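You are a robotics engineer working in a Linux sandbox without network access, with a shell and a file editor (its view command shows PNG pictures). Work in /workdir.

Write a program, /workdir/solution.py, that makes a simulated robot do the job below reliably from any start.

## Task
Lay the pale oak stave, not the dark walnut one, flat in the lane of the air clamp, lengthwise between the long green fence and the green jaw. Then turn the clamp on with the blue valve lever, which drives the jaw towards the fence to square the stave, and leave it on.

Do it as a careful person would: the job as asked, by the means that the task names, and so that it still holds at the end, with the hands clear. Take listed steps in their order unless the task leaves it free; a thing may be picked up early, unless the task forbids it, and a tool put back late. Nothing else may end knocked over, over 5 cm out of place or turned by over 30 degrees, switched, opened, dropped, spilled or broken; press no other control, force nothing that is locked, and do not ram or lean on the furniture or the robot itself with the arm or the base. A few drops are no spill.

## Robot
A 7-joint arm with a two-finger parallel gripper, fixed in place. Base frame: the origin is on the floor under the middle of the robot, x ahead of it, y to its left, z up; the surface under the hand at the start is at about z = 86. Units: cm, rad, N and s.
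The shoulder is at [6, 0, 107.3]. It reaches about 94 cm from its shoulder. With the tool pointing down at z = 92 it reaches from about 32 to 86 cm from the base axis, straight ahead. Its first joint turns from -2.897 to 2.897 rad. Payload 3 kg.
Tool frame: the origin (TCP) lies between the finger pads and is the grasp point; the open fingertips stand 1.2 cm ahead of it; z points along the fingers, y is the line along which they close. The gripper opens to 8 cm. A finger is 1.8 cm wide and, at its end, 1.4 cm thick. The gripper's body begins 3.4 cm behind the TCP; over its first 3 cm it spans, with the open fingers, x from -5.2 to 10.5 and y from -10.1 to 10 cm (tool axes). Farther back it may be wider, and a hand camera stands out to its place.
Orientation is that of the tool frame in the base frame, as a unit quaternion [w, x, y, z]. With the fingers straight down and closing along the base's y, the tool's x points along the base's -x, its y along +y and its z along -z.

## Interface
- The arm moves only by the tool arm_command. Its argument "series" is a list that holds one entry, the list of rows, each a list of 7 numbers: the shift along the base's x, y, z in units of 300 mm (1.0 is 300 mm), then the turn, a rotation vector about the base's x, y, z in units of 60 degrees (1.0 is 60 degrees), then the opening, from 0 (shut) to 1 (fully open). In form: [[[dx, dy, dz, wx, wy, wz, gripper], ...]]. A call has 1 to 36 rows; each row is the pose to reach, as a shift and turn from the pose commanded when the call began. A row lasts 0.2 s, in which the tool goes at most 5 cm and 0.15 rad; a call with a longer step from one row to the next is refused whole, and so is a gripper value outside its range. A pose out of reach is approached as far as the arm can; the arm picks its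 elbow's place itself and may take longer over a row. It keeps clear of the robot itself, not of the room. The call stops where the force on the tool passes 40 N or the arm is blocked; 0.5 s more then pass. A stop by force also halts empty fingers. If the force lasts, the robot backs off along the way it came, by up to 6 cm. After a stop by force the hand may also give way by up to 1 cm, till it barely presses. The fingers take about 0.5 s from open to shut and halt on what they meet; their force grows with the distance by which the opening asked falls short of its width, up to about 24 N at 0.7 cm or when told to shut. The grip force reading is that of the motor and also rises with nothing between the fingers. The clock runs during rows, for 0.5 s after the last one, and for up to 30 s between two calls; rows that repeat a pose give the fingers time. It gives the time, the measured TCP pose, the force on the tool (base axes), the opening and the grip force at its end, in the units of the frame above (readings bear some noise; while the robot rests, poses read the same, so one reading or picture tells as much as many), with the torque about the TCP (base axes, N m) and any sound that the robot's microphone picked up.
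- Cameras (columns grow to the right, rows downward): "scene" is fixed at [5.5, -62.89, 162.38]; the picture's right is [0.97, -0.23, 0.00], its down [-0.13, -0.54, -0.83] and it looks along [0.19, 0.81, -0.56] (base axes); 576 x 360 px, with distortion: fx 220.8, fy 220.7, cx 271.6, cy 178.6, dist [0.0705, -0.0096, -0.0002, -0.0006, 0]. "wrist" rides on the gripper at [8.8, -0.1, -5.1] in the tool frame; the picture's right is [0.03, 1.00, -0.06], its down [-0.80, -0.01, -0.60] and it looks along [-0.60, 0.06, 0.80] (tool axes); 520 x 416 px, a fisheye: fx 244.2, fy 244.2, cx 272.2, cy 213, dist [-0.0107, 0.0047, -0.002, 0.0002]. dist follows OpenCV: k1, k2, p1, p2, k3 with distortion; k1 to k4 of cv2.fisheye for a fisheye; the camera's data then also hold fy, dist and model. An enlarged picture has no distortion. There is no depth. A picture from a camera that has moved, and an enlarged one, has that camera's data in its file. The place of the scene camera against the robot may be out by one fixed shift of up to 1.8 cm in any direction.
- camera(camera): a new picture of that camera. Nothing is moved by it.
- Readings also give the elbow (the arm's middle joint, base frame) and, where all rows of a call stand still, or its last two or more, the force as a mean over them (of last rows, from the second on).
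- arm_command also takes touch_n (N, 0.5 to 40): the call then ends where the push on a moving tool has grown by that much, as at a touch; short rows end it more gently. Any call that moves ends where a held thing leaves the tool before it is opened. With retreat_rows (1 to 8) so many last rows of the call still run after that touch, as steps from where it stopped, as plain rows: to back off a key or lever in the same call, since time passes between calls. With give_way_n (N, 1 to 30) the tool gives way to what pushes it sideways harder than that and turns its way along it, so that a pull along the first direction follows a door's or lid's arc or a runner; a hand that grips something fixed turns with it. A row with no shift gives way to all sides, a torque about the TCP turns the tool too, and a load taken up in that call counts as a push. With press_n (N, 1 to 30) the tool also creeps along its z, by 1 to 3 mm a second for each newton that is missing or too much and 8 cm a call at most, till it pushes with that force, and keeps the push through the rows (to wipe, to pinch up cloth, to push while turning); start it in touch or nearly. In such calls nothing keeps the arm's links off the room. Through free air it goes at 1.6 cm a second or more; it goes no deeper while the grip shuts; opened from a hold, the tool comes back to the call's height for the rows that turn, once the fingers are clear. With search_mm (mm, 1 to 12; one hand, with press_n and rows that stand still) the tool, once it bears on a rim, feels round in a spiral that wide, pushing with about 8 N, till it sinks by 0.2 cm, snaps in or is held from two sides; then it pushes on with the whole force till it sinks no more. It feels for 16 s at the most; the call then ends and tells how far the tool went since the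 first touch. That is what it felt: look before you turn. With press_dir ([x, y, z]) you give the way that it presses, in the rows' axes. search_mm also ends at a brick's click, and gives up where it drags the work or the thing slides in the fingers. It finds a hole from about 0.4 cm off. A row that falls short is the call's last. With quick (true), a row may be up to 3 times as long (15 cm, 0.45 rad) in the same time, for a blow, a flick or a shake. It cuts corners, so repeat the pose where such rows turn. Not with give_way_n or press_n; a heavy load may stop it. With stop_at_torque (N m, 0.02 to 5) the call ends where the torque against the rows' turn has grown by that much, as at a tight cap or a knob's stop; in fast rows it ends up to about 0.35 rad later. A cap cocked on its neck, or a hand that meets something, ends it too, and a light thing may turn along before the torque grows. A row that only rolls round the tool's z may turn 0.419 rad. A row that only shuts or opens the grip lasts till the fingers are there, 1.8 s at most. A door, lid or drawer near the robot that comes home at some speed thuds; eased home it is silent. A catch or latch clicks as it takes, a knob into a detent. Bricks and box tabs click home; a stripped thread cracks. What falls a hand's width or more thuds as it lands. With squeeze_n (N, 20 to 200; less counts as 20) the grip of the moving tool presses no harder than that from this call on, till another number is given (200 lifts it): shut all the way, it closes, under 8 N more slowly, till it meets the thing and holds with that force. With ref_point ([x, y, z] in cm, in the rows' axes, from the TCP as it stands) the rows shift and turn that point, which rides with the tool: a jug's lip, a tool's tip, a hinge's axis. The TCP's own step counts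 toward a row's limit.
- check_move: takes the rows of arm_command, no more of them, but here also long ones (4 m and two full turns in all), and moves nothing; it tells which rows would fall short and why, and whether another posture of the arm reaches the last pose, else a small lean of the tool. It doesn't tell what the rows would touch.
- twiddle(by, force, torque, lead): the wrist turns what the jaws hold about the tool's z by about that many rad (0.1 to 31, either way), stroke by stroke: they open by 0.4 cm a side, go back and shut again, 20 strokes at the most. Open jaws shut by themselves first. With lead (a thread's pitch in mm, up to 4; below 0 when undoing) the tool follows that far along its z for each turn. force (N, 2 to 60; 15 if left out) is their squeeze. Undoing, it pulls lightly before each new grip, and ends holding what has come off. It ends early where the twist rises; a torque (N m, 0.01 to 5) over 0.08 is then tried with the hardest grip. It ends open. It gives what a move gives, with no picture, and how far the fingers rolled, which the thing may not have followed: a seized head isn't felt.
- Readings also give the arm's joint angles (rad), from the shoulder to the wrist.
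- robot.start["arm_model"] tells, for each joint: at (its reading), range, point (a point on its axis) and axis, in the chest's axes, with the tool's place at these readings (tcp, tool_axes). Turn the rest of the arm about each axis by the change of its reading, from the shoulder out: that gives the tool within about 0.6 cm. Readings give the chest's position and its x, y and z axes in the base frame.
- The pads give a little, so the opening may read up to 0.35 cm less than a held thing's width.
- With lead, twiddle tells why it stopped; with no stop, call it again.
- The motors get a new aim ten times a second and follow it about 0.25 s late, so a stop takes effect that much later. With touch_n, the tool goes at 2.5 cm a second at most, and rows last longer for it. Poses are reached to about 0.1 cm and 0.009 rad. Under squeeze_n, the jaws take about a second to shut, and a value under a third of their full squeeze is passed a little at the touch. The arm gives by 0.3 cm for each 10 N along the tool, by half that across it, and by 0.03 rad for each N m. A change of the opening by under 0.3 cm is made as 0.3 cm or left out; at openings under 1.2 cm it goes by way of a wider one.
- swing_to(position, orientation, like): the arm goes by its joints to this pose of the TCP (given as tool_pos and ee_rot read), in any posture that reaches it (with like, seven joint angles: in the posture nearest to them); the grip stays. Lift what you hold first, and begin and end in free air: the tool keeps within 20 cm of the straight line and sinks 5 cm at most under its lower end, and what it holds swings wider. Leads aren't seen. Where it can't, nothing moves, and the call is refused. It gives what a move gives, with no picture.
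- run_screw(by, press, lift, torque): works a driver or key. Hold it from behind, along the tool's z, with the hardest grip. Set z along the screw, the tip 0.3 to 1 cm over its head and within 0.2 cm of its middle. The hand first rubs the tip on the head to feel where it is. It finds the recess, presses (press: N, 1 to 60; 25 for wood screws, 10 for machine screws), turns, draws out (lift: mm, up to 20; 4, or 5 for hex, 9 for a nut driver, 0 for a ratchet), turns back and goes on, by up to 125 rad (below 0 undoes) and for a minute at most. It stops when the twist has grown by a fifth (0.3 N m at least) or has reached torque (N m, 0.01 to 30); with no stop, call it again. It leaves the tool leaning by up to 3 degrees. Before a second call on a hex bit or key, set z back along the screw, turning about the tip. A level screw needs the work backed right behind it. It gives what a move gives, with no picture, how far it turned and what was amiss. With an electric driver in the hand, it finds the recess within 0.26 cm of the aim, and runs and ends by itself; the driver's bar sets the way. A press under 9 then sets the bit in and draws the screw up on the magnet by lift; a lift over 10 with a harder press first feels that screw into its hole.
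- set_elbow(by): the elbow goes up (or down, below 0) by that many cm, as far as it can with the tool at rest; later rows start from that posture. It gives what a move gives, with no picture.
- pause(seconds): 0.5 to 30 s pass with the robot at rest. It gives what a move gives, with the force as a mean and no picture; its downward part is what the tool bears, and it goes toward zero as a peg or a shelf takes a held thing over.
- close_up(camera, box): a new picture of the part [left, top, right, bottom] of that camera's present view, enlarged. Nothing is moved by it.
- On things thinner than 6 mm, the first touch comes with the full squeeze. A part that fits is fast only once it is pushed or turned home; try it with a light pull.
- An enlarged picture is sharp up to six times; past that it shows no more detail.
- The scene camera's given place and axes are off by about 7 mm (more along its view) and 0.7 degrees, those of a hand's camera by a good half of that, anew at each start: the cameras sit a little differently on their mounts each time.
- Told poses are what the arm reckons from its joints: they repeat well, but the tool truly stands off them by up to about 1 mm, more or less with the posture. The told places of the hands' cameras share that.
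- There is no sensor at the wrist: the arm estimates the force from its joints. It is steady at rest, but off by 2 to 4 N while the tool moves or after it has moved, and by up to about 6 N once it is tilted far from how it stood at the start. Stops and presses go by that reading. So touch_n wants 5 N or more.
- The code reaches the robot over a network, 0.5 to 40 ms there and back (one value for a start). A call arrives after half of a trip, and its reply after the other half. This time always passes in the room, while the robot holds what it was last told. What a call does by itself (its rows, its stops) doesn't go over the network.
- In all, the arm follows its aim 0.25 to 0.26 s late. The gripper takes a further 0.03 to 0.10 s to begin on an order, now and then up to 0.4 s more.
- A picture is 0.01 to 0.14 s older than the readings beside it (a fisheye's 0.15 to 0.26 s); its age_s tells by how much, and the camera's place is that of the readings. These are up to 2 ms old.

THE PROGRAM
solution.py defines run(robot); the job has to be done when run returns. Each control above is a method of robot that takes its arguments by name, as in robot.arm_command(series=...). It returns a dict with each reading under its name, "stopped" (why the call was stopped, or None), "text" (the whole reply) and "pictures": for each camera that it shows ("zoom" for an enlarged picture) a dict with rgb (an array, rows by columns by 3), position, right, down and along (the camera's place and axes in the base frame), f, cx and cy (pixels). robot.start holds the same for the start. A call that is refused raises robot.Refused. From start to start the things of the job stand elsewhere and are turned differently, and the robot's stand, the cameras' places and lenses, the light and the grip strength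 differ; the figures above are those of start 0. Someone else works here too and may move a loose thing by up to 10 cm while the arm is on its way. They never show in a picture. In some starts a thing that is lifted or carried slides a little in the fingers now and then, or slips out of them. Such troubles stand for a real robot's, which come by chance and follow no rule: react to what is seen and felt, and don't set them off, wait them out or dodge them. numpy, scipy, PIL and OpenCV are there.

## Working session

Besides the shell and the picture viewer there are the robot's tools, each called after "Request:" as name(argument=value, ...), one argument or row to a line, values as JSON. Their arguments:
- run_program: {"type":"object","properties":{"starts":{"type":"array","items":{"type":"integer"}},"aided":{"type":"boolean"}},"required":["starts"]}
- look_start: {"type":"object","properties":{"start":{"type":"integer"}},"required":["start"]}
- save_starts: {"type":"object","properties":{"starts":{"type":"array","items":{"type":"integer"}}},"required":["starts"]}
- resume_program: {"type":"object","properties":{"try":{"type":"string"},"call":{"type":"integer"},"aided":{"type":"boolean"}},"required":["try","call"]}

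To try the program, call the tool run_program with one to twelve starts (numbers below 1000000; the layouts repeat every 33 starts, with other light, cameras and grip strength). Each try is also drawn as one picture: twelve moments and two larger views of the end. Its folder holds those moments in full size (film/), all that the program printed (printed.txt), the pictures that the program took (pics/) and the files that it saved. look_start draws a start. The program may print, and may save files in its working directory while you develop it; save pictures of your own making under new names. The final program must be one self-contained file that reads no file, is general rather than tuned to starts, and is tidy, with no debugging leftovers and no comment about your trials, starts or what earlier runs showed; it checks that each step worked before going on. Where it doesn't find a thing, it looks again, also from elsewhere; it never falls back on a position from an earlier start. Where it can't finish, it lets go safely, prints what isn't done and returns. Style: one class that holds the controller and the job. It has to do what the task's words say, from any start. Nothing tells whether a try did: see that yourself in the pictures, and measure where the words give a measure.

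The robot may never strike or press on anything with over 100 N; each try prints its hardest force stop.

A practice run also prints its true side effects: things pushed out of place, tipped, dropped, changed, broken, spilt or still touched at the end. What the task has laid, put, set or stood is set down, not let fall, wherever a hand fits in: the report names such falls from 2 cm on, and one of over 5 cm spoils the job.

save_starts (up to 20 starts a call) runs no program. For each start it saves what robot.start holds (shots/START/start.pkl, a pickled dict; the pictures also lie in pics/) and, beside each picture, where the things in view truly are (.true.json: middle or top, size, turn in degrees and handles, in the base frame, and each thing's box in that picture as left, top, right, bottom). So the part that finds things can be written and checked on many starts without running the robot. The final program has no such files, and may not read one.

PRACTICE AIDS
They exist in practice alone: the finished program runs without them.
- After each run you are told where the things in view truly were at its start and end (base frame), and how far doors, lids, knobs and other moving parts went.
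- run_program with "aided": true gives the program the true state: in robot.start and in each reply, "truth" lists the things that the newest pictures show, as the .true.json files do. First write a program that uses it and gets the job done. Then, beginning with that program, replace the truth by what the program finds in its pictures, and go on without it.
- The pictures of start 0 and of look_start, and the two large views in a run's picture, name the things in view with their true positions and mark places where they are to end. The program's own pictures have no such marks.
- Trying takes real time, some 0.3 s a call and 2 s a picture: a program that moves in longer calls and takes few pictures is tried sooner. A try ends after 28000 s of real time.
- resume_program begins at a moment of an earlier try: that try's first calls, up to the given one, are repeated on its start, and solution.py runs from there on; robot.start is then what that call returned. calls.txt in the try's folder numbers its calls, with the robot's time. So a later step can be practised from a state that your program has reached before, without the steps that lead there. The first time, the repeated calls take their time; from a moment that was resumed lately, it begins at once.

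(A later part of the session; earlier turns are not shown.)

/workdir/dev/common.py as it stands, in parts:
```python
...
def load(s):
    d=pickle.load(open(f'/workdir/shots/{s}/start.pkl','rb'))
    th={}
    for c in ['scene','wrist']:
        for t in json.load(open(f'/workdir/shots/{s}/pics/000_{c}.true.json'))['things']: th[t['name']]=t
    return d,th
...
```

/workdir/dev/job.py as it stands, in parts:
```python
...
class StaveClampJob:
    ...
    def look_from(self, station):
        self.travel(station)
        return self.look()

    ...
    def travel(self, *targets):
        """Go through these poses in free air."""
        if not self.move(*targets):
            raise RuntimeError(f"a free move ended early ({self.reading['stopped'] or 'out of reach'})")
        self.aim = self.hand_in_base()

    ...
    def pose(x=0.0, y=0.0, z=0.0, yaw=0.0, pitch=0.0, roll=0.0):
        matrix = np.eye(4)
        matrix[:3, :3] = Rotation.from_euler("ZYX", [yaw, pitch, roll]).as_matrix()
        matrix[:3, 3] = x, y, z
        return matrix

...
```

View /workdir/runs/022_start2014/film.png

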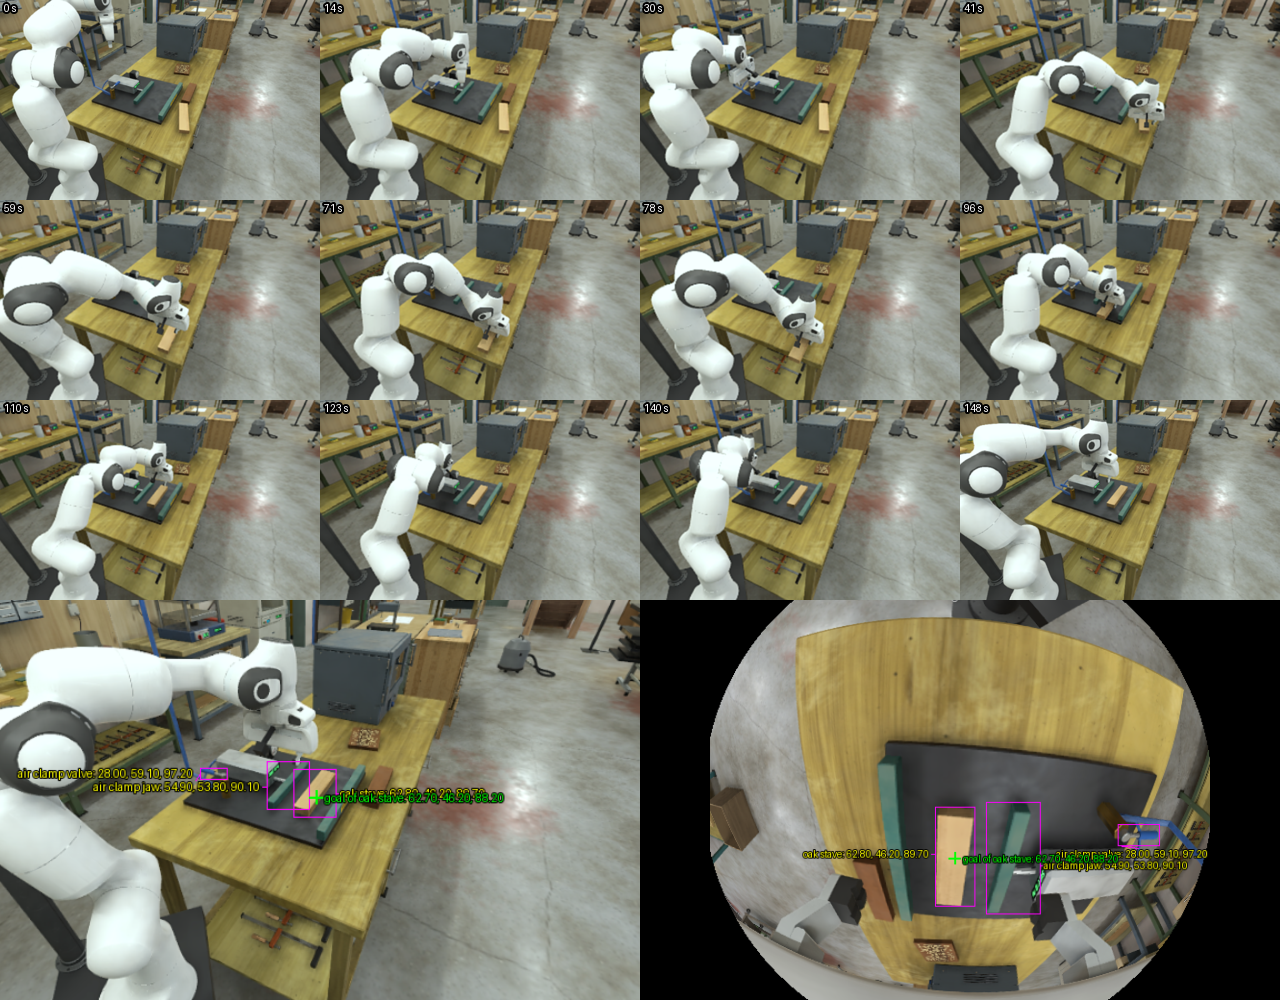

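```bash
cd /workdir && cat shots/0/pics/000_wrist.true.json; echo; for s in 1 2 3 4 5; do cat shots/$s/pics/*.true.json | python3 -c "
import sys,re
t=sys.stdin.read()
print(sorted(set(re.findall(r'\"name\": \"([^\"]+)\"',t))))"; done; grep -h -o '{"name": "air clamp jaw[^}]*}' shots/*/pics/*.true.json | head -5; tail -30 runs/022_start2014/calls.txt
```

```text
{"time_s": 0.0, "things": [{"name": "oak stave", "centre": [65.5, 11.7, 87.5], "size": [26.0, 6.0, 3.0], "yaw": 45.0, "tilt": 0, "foot_top_z": [86.0, 89.0], "box": [161, 167, 253, 246]}, {"name": "air clamp bed", "top": [65.4, 35.1, 88.0], "size": [40.0, 18.0], "yaw": 39.0}, {"name": "air clamp valve", "centre": [38.6, 51.4, 97.0], "handles": [[40.4, 52.9, 97.0]], "moves": "turns", "axis": [0.0, 0.0, 1.0], "pivot": [35.2, 48.7, 97.0], "now": 0.0, "shut_open": [0.0, 90.0], "box": [389, 100, 417, 150]}]}
['air clamp bed', 'air clamp valve', 'oak stave']
['air clamp bed', 'air clamp valve', 'oak stave']
['air clamp bed', 'air clamp valve', 'oak stave']
['air clamp bed', 'air clamp valve', 'oak stave']
['air clamp bed', 'air clamp valve', 'oak stave']
{"name": "air clamp jaw", "centre": [56.8, 53.5, 90.0], "moves": "slides", "axis": [0.66, -0.75, 0.0], "now": 0.0, "shut_open": [0.0, 11.0], "box": [111, 146, 146, 200]}
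{"name": "air clamp jaw", "centre": [56.8, 53.5, 90.0], "moves": "slides", "axis": [0.66, -0.75, 0.0], "now": 0.0, "shut_open": [0.0, 11.0], "box": [350, 159, 418, 281]}
{"name": "air clamp jaw", "centre": [57.6, 54.4, 90.0], "moves": "slides", "axis": [0.69, -0.72, 0.0], "now": 0.0, "shut_open": [0.0, 11.0], "box": [259, 178, 278, 207]}
{"name": "air clamp jaw", "centre": [57.6, 54.4, 90.0], "moves": "slides", "axis": [0.69, -0.72, 0.0], "now": 0.0, "shut_open": [0.0, 11.0], "box": [293, 128, 382, 245]}
{"name": "air clamp jaw", "centre": [54.4, 52.7, 90.1], "moves": "slides", "axis": [0.73, -0.68, 0.0], "now": 0.0, "shut_open": [0.0, 11.0], "box": [323, 186, 351, 226]}
44 96.2 s arm_command
45 102.5 s arm_command
46 106.1 s arm_command
47 107.8 s arm_command
48 109.8 s arm_command
49 111.1 s arm_command
50 112.1 s pause
51 112.1 s camera
52 115.6 s arm_command
53 116.6 s pause
54 116.6 s camera
55 118.8 s arm_command
56 120.7 s swing_to
57 123.0 s arm_command
58 125.3 s arm_command
59 132.4 s arm_command
60 133.3 s arm_command
61 134.2 s arm_command
62 135.1 s arm_command
63 136.1 s arm_command
64 136.9 s arm_command
65 138.5 s arm_command
66 140.0 s arm_command
67 141.5 s arm_command
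68 142.5 s pause
69 142.5 s camera
70 144.2 s arm_command
71 147.3 s arm_command
72 148.3 s pause
73 148.3 s camera
```

```bash
cd /workdir && ls runs/022_start2014/pics runs/022_start2014/film; python3 - <<'E'
from PIL import Image
import glob
f=sorted(glob.glob('runs/022_start2014/pics/*wrist*.png'))
print(f)
ims=[Image.open(x).convert('RGB') for x in (f[1],f[2],f[3],f[4],f[-2],f[-1])]
W,H=ims[0].size
o=Image.new('RGB',(3*W,2*H))
for i,m in enumerate(ims): o.paste(m,((i%3)*W,(i//3)*H))
o.save('/tmp/cmp.png')
E
```

```text
runs/022_start2014/film:
00_0s.png
01_14s.png
02_30s.png
03_41s.png
04_59s.png
05_71s.png
06_78s.png
07_96s.png
08_110s.png
09_123s.png
10_140s.png
11_148s.png

runs/022_start2014/pics:
000_scene.json
000_scene.png
000_wrist.json
000_wrist.png
005_wrist.json
005_wrist.png
008_wrist.json
008_wrist.png
012_wrist.json
012_wrist.png
021_wrist.json
021_wrist.png
025_wrist.json
025_wrist.png
030_wrist.json
030_wrist.png
041_wrist.json
041_wrist.png
046_wrist.json
046_wrist.png
066_wrist.json
066_wrist.png
070_wrist.json
070_wrist.png
088_wrist.json
088_wrist.png
093_wrist.json
093_wrist.png
['runs/022_start2014/pics/000_wrist.png', 'runs/022_start2014/pics/005_wrist.png', 'runs/022_start2014/pics/008_wrist.png', 'runs/022_start2014/pics/012_wrist.png', 'runs/022_start2014/pics/021_wrist.png', 'runs/022_start2014/pics/025_wrist.png', 'runs/022_start2014/pics/030_wrist.png', 'runs/022_start2014/pics/041_wrist.png', 'runs/022_start2014/pics/046_wrist.png', 'runs/022_start2014/pics/066_wrist.png', 'runs/022_start2014/pics/070_wrist.png', 'runs/022_start2014/pics/088_wrist.png', 'runs/022_start2014/pics/093_wrist.png']
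```

View /tmp/cmp.png

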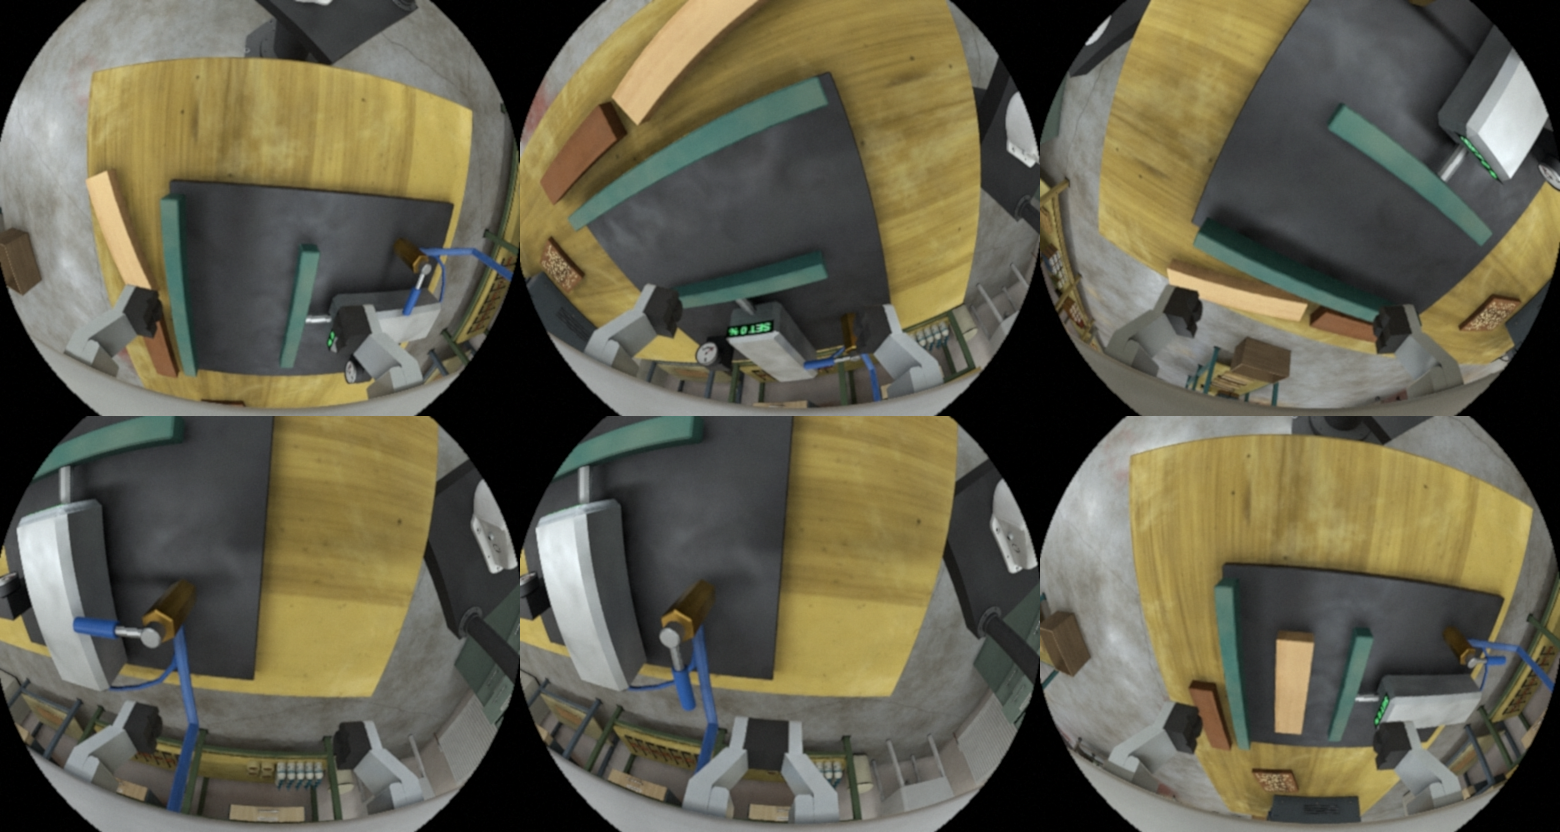

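```bash
cd /workdir && grep -E "align_clamp|feel_bed" runs/022_start2014/log.txt; python3 - <<'E'
import pickle,numpy as np
d=pickle.load(open('runs/022_start2014/view12.pkl','rb'))
src=open('dev/job.py').read()
src+=f'''

def run(robot):
    j = StaveClampJob(robot)
    j.clamp = np.array({d["clamp"].tolist()}); j.mount = np.array({d["mount"].tolist()})
    j.travel(j.pose(-10, -6, 26, yaw=0.8))
    for i in range(4):
        j.look_from(j.pose(0, -6, 22, yaw=np.pi / 2))
        print(j.reading["t"], j.reading["text"][-300:])
        robot.close_up(camera="wrist", box=[170, 180, 370, 340])
        r = robot.pause(seconds=20)
        print(r["text"][-200:])
'''
open('solution.py','w').write(src)
E
```

```text
[5.7] align_clamp => True clamp (62.89 45.81 88.26 | 45.4 0.0 0.0)
[15.0] align_clamp => True clamp (62.84 46.05 88.10 | 45.4 0.0 0.0)
[26.2] feel_bed => None clamp (62.84 46.05 88.29 | 45.4 0.0 0.0)
[26.2] align_clamp => True clamp (62.85 46.05 88.29 | 45.4 0.0 0.0)
```

Request:
resume_program(
  try="022_start2014",
  call=72,
)

```text
start 2014: the program ran to its end; ended at 241 s after 21 calls; force stops 0; side effects: none; picture: runs/023_start2014/film.png
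truly, at the start (base frame, cm): oak stave middle [71.1, 21.0, 87.7], turned -117.0 degrees; air clamp bed top [62.7, 46.2, 88.2], turned 46.0 degrees; air clamp valve middle [34.2, 59.2, 97.2], turned to 0.0 degrees (shut 0.0, open 90.0)
truly, at the end (base frame, cm): oak stave middle [62.8, 46.2, 89.7], turned -134.0 degrees; air clamp bed top [62.7, 46.2, 88.2], turned 46.0 degrees; air clamp valve middle [28.0, 59.1, 97.2], turned to 90.0 degrees (shut 0.0, open 90.0); air clamp jaw middle [54.9, 53.8, 90.1], slid to 0.0 (shut 0.0, open 11.0); walnut stave middle [88.5, 44.3, 87.7], turned 47.0 degrees; stave tenons drawer middle [69.2, 38.5, 67.8], slid to 0.0 (shut 0.0, open 40.8)
truly, parts that move: air clamp valve turns from 0 (shut) to 90 (open) degrees: 0 at the start, 0 to 90 on the way, 90 at the end; air clamp jaw slides from 0 (shut) to 110 (open) mm: 0 at the start, 0 to 0 on the way, 0 at the end; stave tenons drawer slides from 0 (shut) to 408 (open) mm: 0 at the start, 0 to 0 on the way, 0 at the end
153.3 7, -2.4]
mean force: [-0.01, 1.75, -2.32]
torque: [0.05, 0.11, 0.09]
finger_gap: 8.0
finger_force: 0.0
joint angles: [0.218, 0.763, 0.688, 0.998, -0.457, 1.508, -1.576]
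elbow: [30.72, 10.79, 125.69]
chest position: [-0.01, 0.01, 107.31]
chest axes: [[1.0, 0.0, 0.0], [0.0, 1.0, 0.0], [0.0, 0.0, 1.0]]
.0
joint angles: [0.218, 0.763, 0.688, 0.998, -0.457, 1.508, -1.576]
elbow: [30.72, 10.79, 125.69]
chest position: [-0.01, 0.01, 107.31]
chest axes: [[1.0, 0.0, 0.0], [0.0, 1.0, 0.0], [0.0, 0.0, 1.0]]
175.8 .8, -1.3]
mean force: [0.15, 2.77, -1.24]
torque: [-0.14, -0.03, 0.08]
finger_gap: 8.0
finger_force: 0.1
joint angles: [0.218, 0.768, 0.689, 0.988, -0.454, 1.517, -1.58]
elbow: [30.81, 10.9, 125.58]
chest position: [-0.01, 0.01, 107.31]
chest axes: [[1.0, 0.0, 0.0], [0.0, 1.0, 0.0], [0.0, 0.0, 1.0]]
 0.0
joint angles: [0.218, 0.768, 0.689, 0.988, -0.454, 1.517, -1.58]
elbow: [30.81, 10.9, 125.58]
chest position: [-0.01, 0.01, 107.31]
chest axes: [[1.0, 0.0, 0.0], [0.0, 1.0, 0.0], [0.0, 0.0, 1.0]]
198.2 .1, -2.7]
mean force: [0.71, 1.09, -2.76]
torque: [0.02, 0.05, -0.04]
finger_gap: 8.0
finger_force: 0.1
joint angles: [0.229, 0.777, 0.684, 0.969, -0.457, 1.532, -1.581]
elbow: [30.79, 11.07, 125.4]
chest position: [-0.01, 0.01, 107.31]
chest axes: [[1.0, 0.0, 0.0], [0.0, 1.0, 0.0], [0.0, 0.0, 1.0]]
0.1
joint angles: [0.229, 0.777, 0.684, 0.969, -0.457, 1.532, -1.581]
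elbow: [30.79, 11.07, 125.4]
chest position: [-0.01, 0.01, 107.31]
chest axes: [[1.0, 0.0, 0.0], [0.0, 1.0, 0.0], [0.0, 0.0, 1.0]]
220.7 .9, -2.9]
mean force: [-0.99, 0.88, -2.93]
torque: [0.13, -0.46, -0.07]
finger_gap: 8.0
finger_force: 0.1
joint angles: [0.227, 0.77, 0.684, 0.983, -0.463, 1.524, -1.587]
elbow: [30.7, 11.1, 125.49]
chest position: [-0.01, 0.01, 107.31]
chest axes: [[1.0, 0.0, 0.0], [0.0, 1.0, 0.0], [0.0, 0.0, 1.0]]
: 0.0
joint angles: [0.227, 0.77, 0.684, 0.983, -0.463, 1.524, -1.587]
elbow: [30.7, 11.1, 125.49]
chest position: [-0.01, 0.01, 107.31]
chest axes: [[1.0, 0.0, 0.0], [0.0, 1.0, 0.0], [0.0, 0.0, 1.0]]
```

```bash
cd /workdir && cp dev/job.py solution.py && ls runs/023_start2014/pics; python3 - <<'E'
from PIL import Image
import glob
f=sorted(glob.glob('runs/023_start2014/pics/*.png'))
z=[x for x in f if 'zoom' in x]; w=[x for x in f if 'wrist' in x]
ims=[Image.open(x).convert('RGB').rotate(180) for x in (w[-1],z[0],z[-1])]
a=Image.open('runs/022_start2014/pics/008_wrist.png').crop((150,280,330,400)).resize((540,360),Image.BICUBIC).rotate(180)
ims.append(a)
o=Image.new('RGB',(1400,1100))
for i,m in enumerate(ims):
    m.thumbnail((700,550)); o.paste(m,((i%2)*700,(i//2)*550))
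o.save('/tmp/cmp.png')
E
```

```text
097_wrist.json
097_wrist.png
098_zoom.json
098_zoom.png
103_wrist.json
103_wrist.png
104_zoom.json
104_zoom.png
109_wrist.json
109_wrist.png
110_zoom.json
110_zoom.png
115_wrist.json
115_wrist.png
116_zoom.json
116_zoom.png
```

View /tmp/cmp.png

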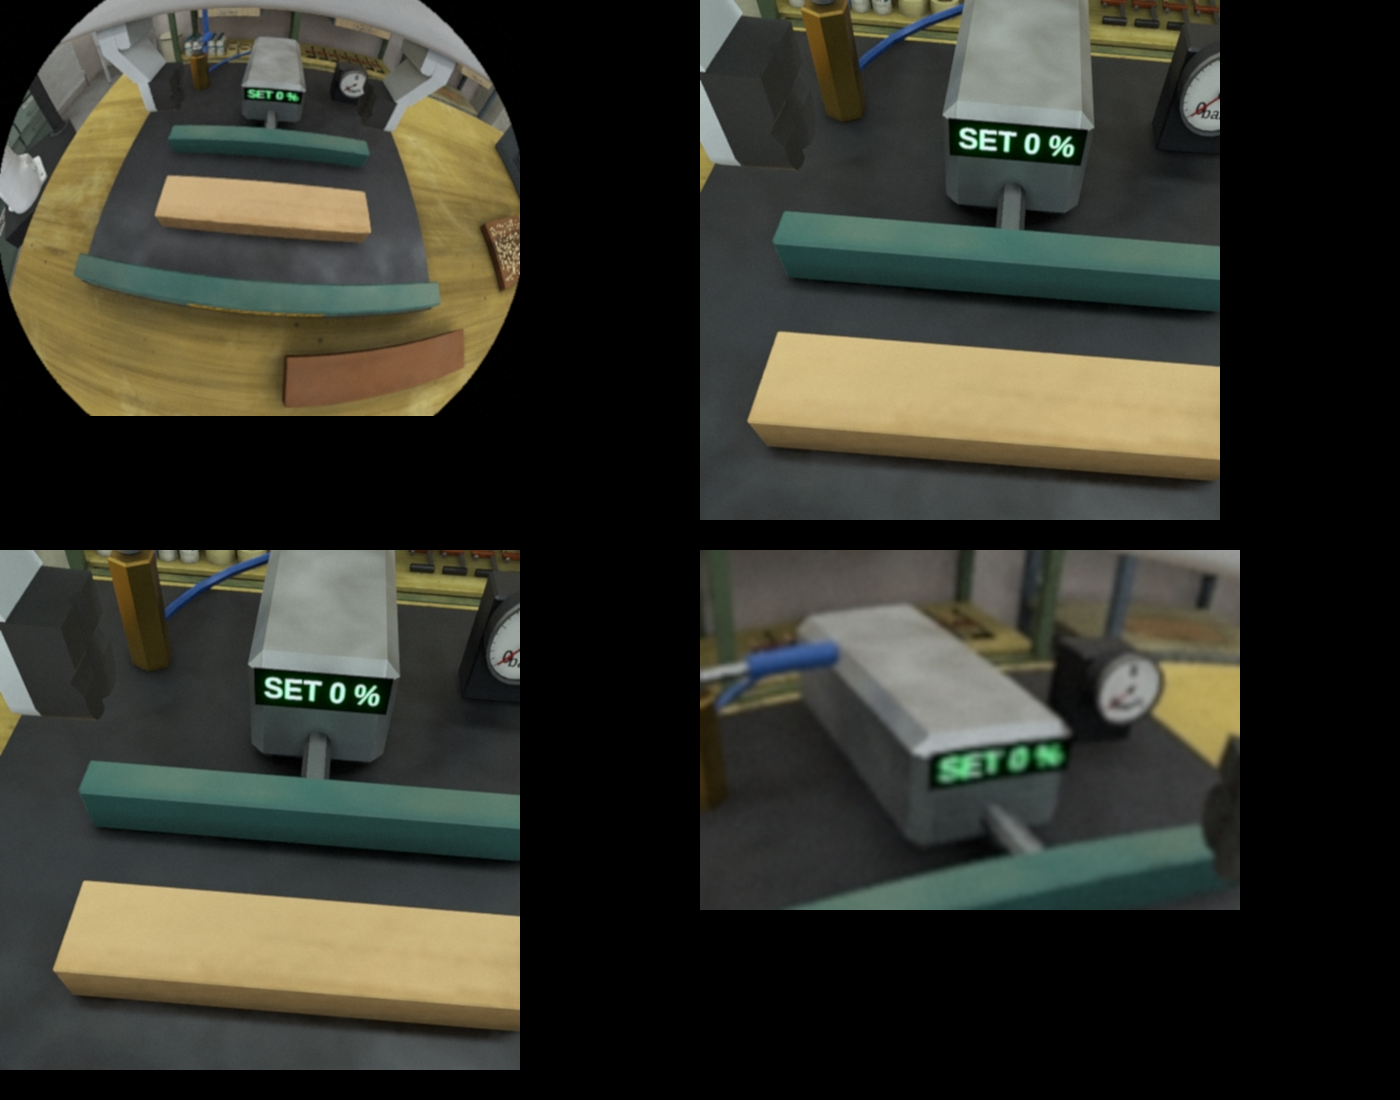

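```bash
cd /workdir && for d in 002_start1 004_start7 005_start7 006_start7 007_start2 008_start12; do echo "=== $d"; wc -l runs/$d/solution.py; tail -32 runs/$d/solution.py | cut -c1-170; done
```

```text
=== 002_start1
=== 004_start7
58 runs/004_start7/solution.py
        print('go',s.L(p).round(2),'->',s.L(l['tool_pos']).round(2),'F',(Rz(s.a).T@np.array(l['force'])).round(1),'T',(Rz(s.a).T@np.array(l['torque'])).round(2),'gap',l['
        if l['stopped']: s.sync()
        return l
def run(robot):
    x=X(robot)
    print(robot.start['truth'])
    l=x.go(x.W(-25,0,35),x.ori(0,0.3),hold=1)
    print(l.keys(), l['text'], l['pictures'].keys())
    r=robot.camera(camera='wrist'); print(r.keys(), r['text'])
    x.go(x.W(-15,-15,22),x.ori(0,0.3),hold=1)
    robot.camera(camera='wrist')
    r=robot.close_up(camera='wrist',box=[130,50,390,258]); print(r['text'], {k:(v if k!='rgb' else v.shape) for k,v in r['pictures']['zoom'].items()})
    x.go(x.W(-15,-16,10),x.ori(0,0),hold=1)
    robot.camera(camera='wrist'); robot.camera(camera='scene')
    x.go(x.W(-25,0,14),x.ori(0,0),hold=1)
    robot.camera(camera='wrist')
    x.go(x.W(-2,0,14),x.ori(0,0),hold=1)
    robot.camera(camera='wrist')
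    r=robot.camera(camera='scene')
    p=r['pictures']['scene']; q=x.p+[0,0,5]-p['position']; c=np.array([p['cx']+p['f']*(q@p['right'])/(q@p['along']),p['cy']+p['f']*(q@p['down'])/(q@p['along'])])
    try: robot.close_up(camera='scene',box=[int(max(0,c[0]-80)),int(max(0,c[1]-50)),int(min(576,c[0]+80)),int(min(360,c[1]+50))])
    except Exception as e: print(e)
    x.go(x.W(-15,10,22),x.ori(0,0))
    x.go(x.W(-15,27,22),x.ori(0,0),hold=1)
    robot.camera(camera='wrist');robot.camera(camera='scene')
    x.go(x.W(-9,29.5,15),x.ori(0,0),hold=1)
    robot.camera(camera='wrist');robot.camera(camera='scene')
    x.go(x.W(-15,20,30),x.ori(0,0))
    x.go(x.W(-30,0,52),x.ori(0,0),hold=1)
    r=robot.camera(camera='scene')
    x.go(x.W(-30,0,45),x.ori(1.4,0),hold=1)
    r=robot.camera(camera='scene')
=== 005_start7
66 runs/005_start7/solution.py
        if 'air clamp valve' in th: print('   valve',th['air clamp valve']['now'])
        if 'oak stave' in th:
            t=th['oak stave']; c=x.L(t['centre']); y=(np.radians(t['yaw'])-x.a+np.pi/2)%np.pi-np.pi/2
            print('   stave',c,np.degrees(y).round(1),t['tilt']); return c,y
    for (u,v,z,yaw,pitch) in [(-20,0,30,0,0.3),(-15,-5,22,1.5,0),(-15,5,22,-1.5,0)]:
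        x.go(x.W(u,v,z),x.ori(yaw,pitch),hold=1); c,y=truth()
    x.go(x.W(-15,-10.8,8),x.ori(),g=0)
    x.go(x.W(-15,-10.8,4),step=0.2,touch_n=6); print(x.last['text'][:300])
    x.go(x.W(-15,-10.8,8)); x.go(x.W(-15,0,8)); x.go(x.W(-15,0,4))
    x.go(x.W(-15,0,0),step=0.2,touch_n=6)
    x.go(x.W(-15,0,9),g=1)
    d=np.array([np.cos(y),np.sin(y),0]); p=c+d*(-25.3-c[0])/d[0]
    x.go(x.W(p[0],p[1],9),x.ori(y)); x.go(x.W(p[0],p[1],4)); x.go(x.W(p[0],p[1],0.2),step=0.5,touch_n=7)
    x.go(x.p,g=0,hold=3); truth()
    x.go(x.W(p[0]-4,p[1]-5,0.5),step=1); truth()
    x.go(x.W(p[0]-4,p[1]-5,0.2))
    x.go(x.p,g=1,hold=3); x.go(x.p+[0,0,10]); c,y=truth()
    x.go(x.W(c[0],c[1],9),x.ori(y)); x.go(x.W(c[0],c[1],4)); x.go(x.W(c[0],c[1],-0.3),step=0.3,touch_n=7)
    x.go(x.W(c[0],c[1],0.9))
    x.go(x.p,g=0,hold=3); truth(); truth('scene')
    x.go(x.p+[0,0,8],step=2); truth()
    x.go(x.W(-1,0,8.9),x.ori(0),step=2.5); truth()
    x.go(x.W(-1,0,4.5),step=2); x.go(x.W(-1,0,2),step=0.25,touch_n=6); truth()
    x.go(x.p,g=1,hold=3); x.go(x.p+[0,0,12]); truth()
    x.go(x.W(-12,10,20),x.ori(np.pi/2),g=0); x.go(x.W(-8,26,16)); truth(); x.go(x.W(-8,26,9.2),step=0.5,touch_n=7); truth(); truth('scene')
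    for t in range(-15,80,10):
        x.go(x.W(-15+7*np.cos(np.radians(t)),29.5+7*np.sin(np.radians(t)),9.2),step=0.4); truth()
        if x.last['stopped']: break
    print(x.last['text'])
    truth('scene')
    x.go(x.p+Rz(x.a)@[1.5,-1,0]); x.go(x.p+[0,0,8]); truth()
    x.go(x.W(-12,10,22),x.ori(np.pi/2),g=1);x.go(x.W(-12,0,22),x.ori(0),g=1); truth(); truth('scene')
=== 006_start7
49 runs/006_start7/solution.py
    def go(s,p,R=None,g=None,step=4,hold=0,**k):
        R=s.R if R is None else R; g=s.g if g is None else g
        d=np.array(p)-s.p; w=Rot.from_matrix(R@s.R.T).as_rotvec()
        n=max(1,int(np.ceil(max(np.linalg.norm(d)/step,np.linalg.norm(w)/0.13))))
        rows=[[*(d*(i+1)/n/30),*(w*(i+1)/n/(np.pi/3)),g] for i in range(n)]
        rows+= [rows[-1]]*hold
        s.last=s.r.arm_command(series=[[[float(x) for x in r] for r in rows]],**k)
        s.p=np.array(p,float); s.R=R; s.g=g
        l=s.last
        print('go',s.L(p).round(2),'->',s.L(l['tool_pos']).round(2),'F',(Rz(s.a).T@np.array(l['force'])).round(1),'T',(Rz(s.a).T@np.array(l['torque'])).round(2),'gap',l['
        if l['stopped']: s.sync()
        return l
def run(robot):
    np.set_printoptions(precision=2,suppress=True)
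    robot.start['truth']=[{'name': 'air clamp bed', 'top': [65.5, 45.9, 88.7]},{'name': 'air clamp valve','pivot': [34.4, 57.3, 97.7]}]
    r=robot.pause(seconds=0.5); robot.start.update({k:v for k,v in r.items() if k!='truth'})
    x=X(robot)
    def truth(cam='wrist'):
        r=robot.camera(camera=cam); print('   ',[(t['name'],t.get('now'),x.L(t['centre'])) for t in r['truth'] if 'centre' in t])
    truth()
    r=robot.pause(seconds=10); print(r['text'][-120:]); truth()
    x.go(x.W(-35,0,35),x.ori(0)); r=robot.pause(seconds=10); print(r['text'][-120:]); truth()
    x.go(x.W(-5,-28,15),Rz(x.a)@Rot.from_rotvec([0.3,0,0]).as_matrix()@Rz(np.pi/2)@DOWN,hold=1); truth()
    robot.close_up(camera='wrist',box=[160,110,360,310])
    x.go(x.W(-12,0,22),x.ori(np.pi/2),g=0)
    x.go(x.W(-11,35,17)); x.go(x.W(-11,35.2,9.2),step=0.5,touch_n=7)
    for u in (-13,-13.4,-13.8,-14.2):
        x.go(x.W(u,35.8,9.2),step=0.3); truth(); print(x.last['text'][-100:])
        if x.last['stopped']: break
    x.go(x.W(-11,35.2,9.2)); x.go(x.p+[0,0,10]); truth()
    r=robot.pause(seconds=10); print(r['text'][-120:]); truth()
    x.go(x.W(-25,10,22),x.ori(np.pi/2),g=1);x.go(x.W(-25,0,25),x.ori(0),g=1); truth(); truth('scene')
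=== 007_start2
58 runs/007_start2/solution.py
        print('go',s.L(p).round(2),'->',s.L(l['tool_pos']).round(2),'F',(Rz(s.a).T@np.array(l['force'])).round(1),'T',(Rz(s.a).T@np.array(l['torque'])).round(2),'gap',l['
        if l['stopped'] or np.linalg.norm(s.p-l['tool_pos'])>1.6: s.sync()
        return l
def run(robot):
    np.set_printoptions(precision=2,suppress=True)
    x=X(robot)
    def truth(cam='wrist'):
        r=robot.camera(camera=cam); th={t['name']:t for t in r['truth']}
        print('   ',[(t['name'],t.get('now'),x.L(t['centre'])) for t in r['truth'] if 'centre' in t])
        if 'oak stave' in th:
            t=th['oak stave']; c=x.L(t['centre']); y=(np.radians(t['yaw'])-x.a+np.pi/2)%np.pi-np.pi/2
            return c,y
    def display():
        x.go(x.W(-4,13,17),x.ori(1.2),hold=1); truth()
    for (u,v,z,yaw,pitch) in [(-20,0,30,0,0.3),(-15,-5,22,1.5,0),(-15,5,22,-1.5,0),(-15,-18,20,0,0.3),(-15,-18,9,0,0)]:
        x.go(x.W(u,v,z),x.ori(yaw,pitch),hold=1); r=truth()
    c,y=r
    x.go(x.W(c[0],c[1],9),x.ori(y)); x.go(x.W(c[0],c[1],4)); x.go(x.W(c[0],c[1],0.8),step=0.4,touch_n=7)
    x.go(x.p,g=0,hold=3)
    x.go(x.p+[0,0,8],step=2)
    x.go(x.W(0,0,8.9),x.ori(0),step=2.5)
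    x.go(x.W(0,0,4.5),step=2); x.go(x.W(0,0,2),step=0.25,touch_n=6)
    x.go(x.p,g=1,hold=3); x.go(x.p+[0,0,14]); truth(); display()
    x.go(x.W(-12,10,20),x.ori(np.pi/2),g=0); x.go(x.W(-8,26,16)); truth(); x.go(x.W(-8,26,9.2),step=0.5,touch_n=7)
    for t in range(-15,80,10):
        l=x.go(x.W(-15+7*np.cos(np.radians(t)),29.5+7*np.sin(np.radians(t)),9.2),step=0.4)
        print([k for k in l if k not in robot.start], l['text'].split('chest axes')[1][60:])
        if x.last['stopped']: break
    x.go(x.p+Rz(x.a)@[1.5,-1,0]); x.go(x.p+[0,0,8]); truth()
    x.go(x.W(-12,10,22),x.ori(np.pi/2),g=1); display()
    x.go(x.W(-35,0,40),x.ori(0),g=1); robot.pause(seconds=30); robot.pause(seconds=30); truth(); display()
    x.go(x.W(-12,0,22),x.ori(0),g=1); truth()
=== 008_start12
65 runs/008_start12/solution.py
    open('log.txt','w').write(b.getvalue())
def run2(robot):
    np.set_printoptions(precision=2,suppress=True)
    x=X(robot)
    mode={12:-4.0,13:4.5,14:None}[{26:12,22:13,45:14}[int(robot.start['tool_pos'][0])]]
    def truth(cam='wrist'):
        r=robot.camera(camera=cam); th={t['name']:t for t in r['truth']}
        print('   ',[(t['name'],t.get('now'),x.L(t['centre'])) for t in r['truth'] if 'centre' in t and 'drawer' not in t['name']])
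        if 'oak stave' in th:
            t=th['oak stave']; c=x.L(t['centre']); y=(np.radians(t['yaw'])-x.a+np.pi/2)%np.pi-np.pi/2
            return c,y
    def display():
        x.go(x.W(-4,8,20),x.ori(0.9,-0.2),hold=1); truth(); robot.close_up(camera='wrist',box=[180,140,340,300])
    for (u,v,z,yaw,pitch) in [(-20,0,30,0,0.3),(-15,-5,22,1.5,0),(-15,5,22,-1.5,0),(-15,-18,20,0,0.3),(-15,-18,9,0,0)]:
        x.go(x.W(u,v,z),x.ori(yaw,pitch),hold=1); r=truth()
    c,y=r
    if mode is not None:
        x.go(x.W(c[0],c[1],9),x.ori(y)); truth(); x.go(x.W(c[0],c[1],4)); truth(); x.go(x.W(c[0],c[1],0.8),step=0.4,touch_n=7); truth()
        x.go(x.p,g=0,hold=3); truth()
        x.go(x.p+[0,0,8],step=2); truth()
        x.go(x.W(0,mode,8.9),x.ori(0),step=2.5); truth()
        x.go(x.W(0,mode,4.5),step=2); x.go(x.W(0,mode,2),step=0.25,touch_n=6)
        x.go(x.p,g=0.85,hold=3)
    x.go(x.p+[-0,0,12]); truth(); display()
    x.go(x.W(-12,10,20),x.ori(np.pi/2),g=0); x.go(x.W(-8,26,16)); truth(); x.go(x.W(-8,26,9.2),step=0.5,touch_n=7)
    for t in list(range(-15,80,10))+[79,82]:
        l=x.go(x.W(-15+7*np.cos(np.radians(t)),29.5+7*np.sin(np.radians(t)),9.2),step=0.4)
        if x.last['stopped']: break
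    robot.pause(seconds=10)
    x.go(x.p+Rz(x.a)@[2.5,-1,0]); x.go(x.p+[0,0,8]); truth()
    x.go(x.W(-12,10,22),x.ori(np.pi/2),g=1); robot.pause(seconds=30); display()
    x.go(x.W(-12,0,22),x.ori(0),g=1); truth()wc: runs/002_start1/solution.py: No such file or directory
tail: cannot open 'runs/002_start1/solution.py' for reading: No such file or directory
```

```bash
cd /workdir && cp dev/job.py solution.py && python3 -m pyflakes solution.py 2>&1 | head; python3 - <<'E'
import re
s=open('/workdir/solution.py').read()
for n in re.findall(r'^    ([A-Z_]+) =',s,re.M)+re.findall(r'def (\w+)',s):
    if len(re.findall(r'\b'+n+r'\b',s))<2: print('unused',n)
print(max(len(l) for l in s.splitlines()))
E
```

```text
python3.13: No module named pyflakes
unused __init__
113
```

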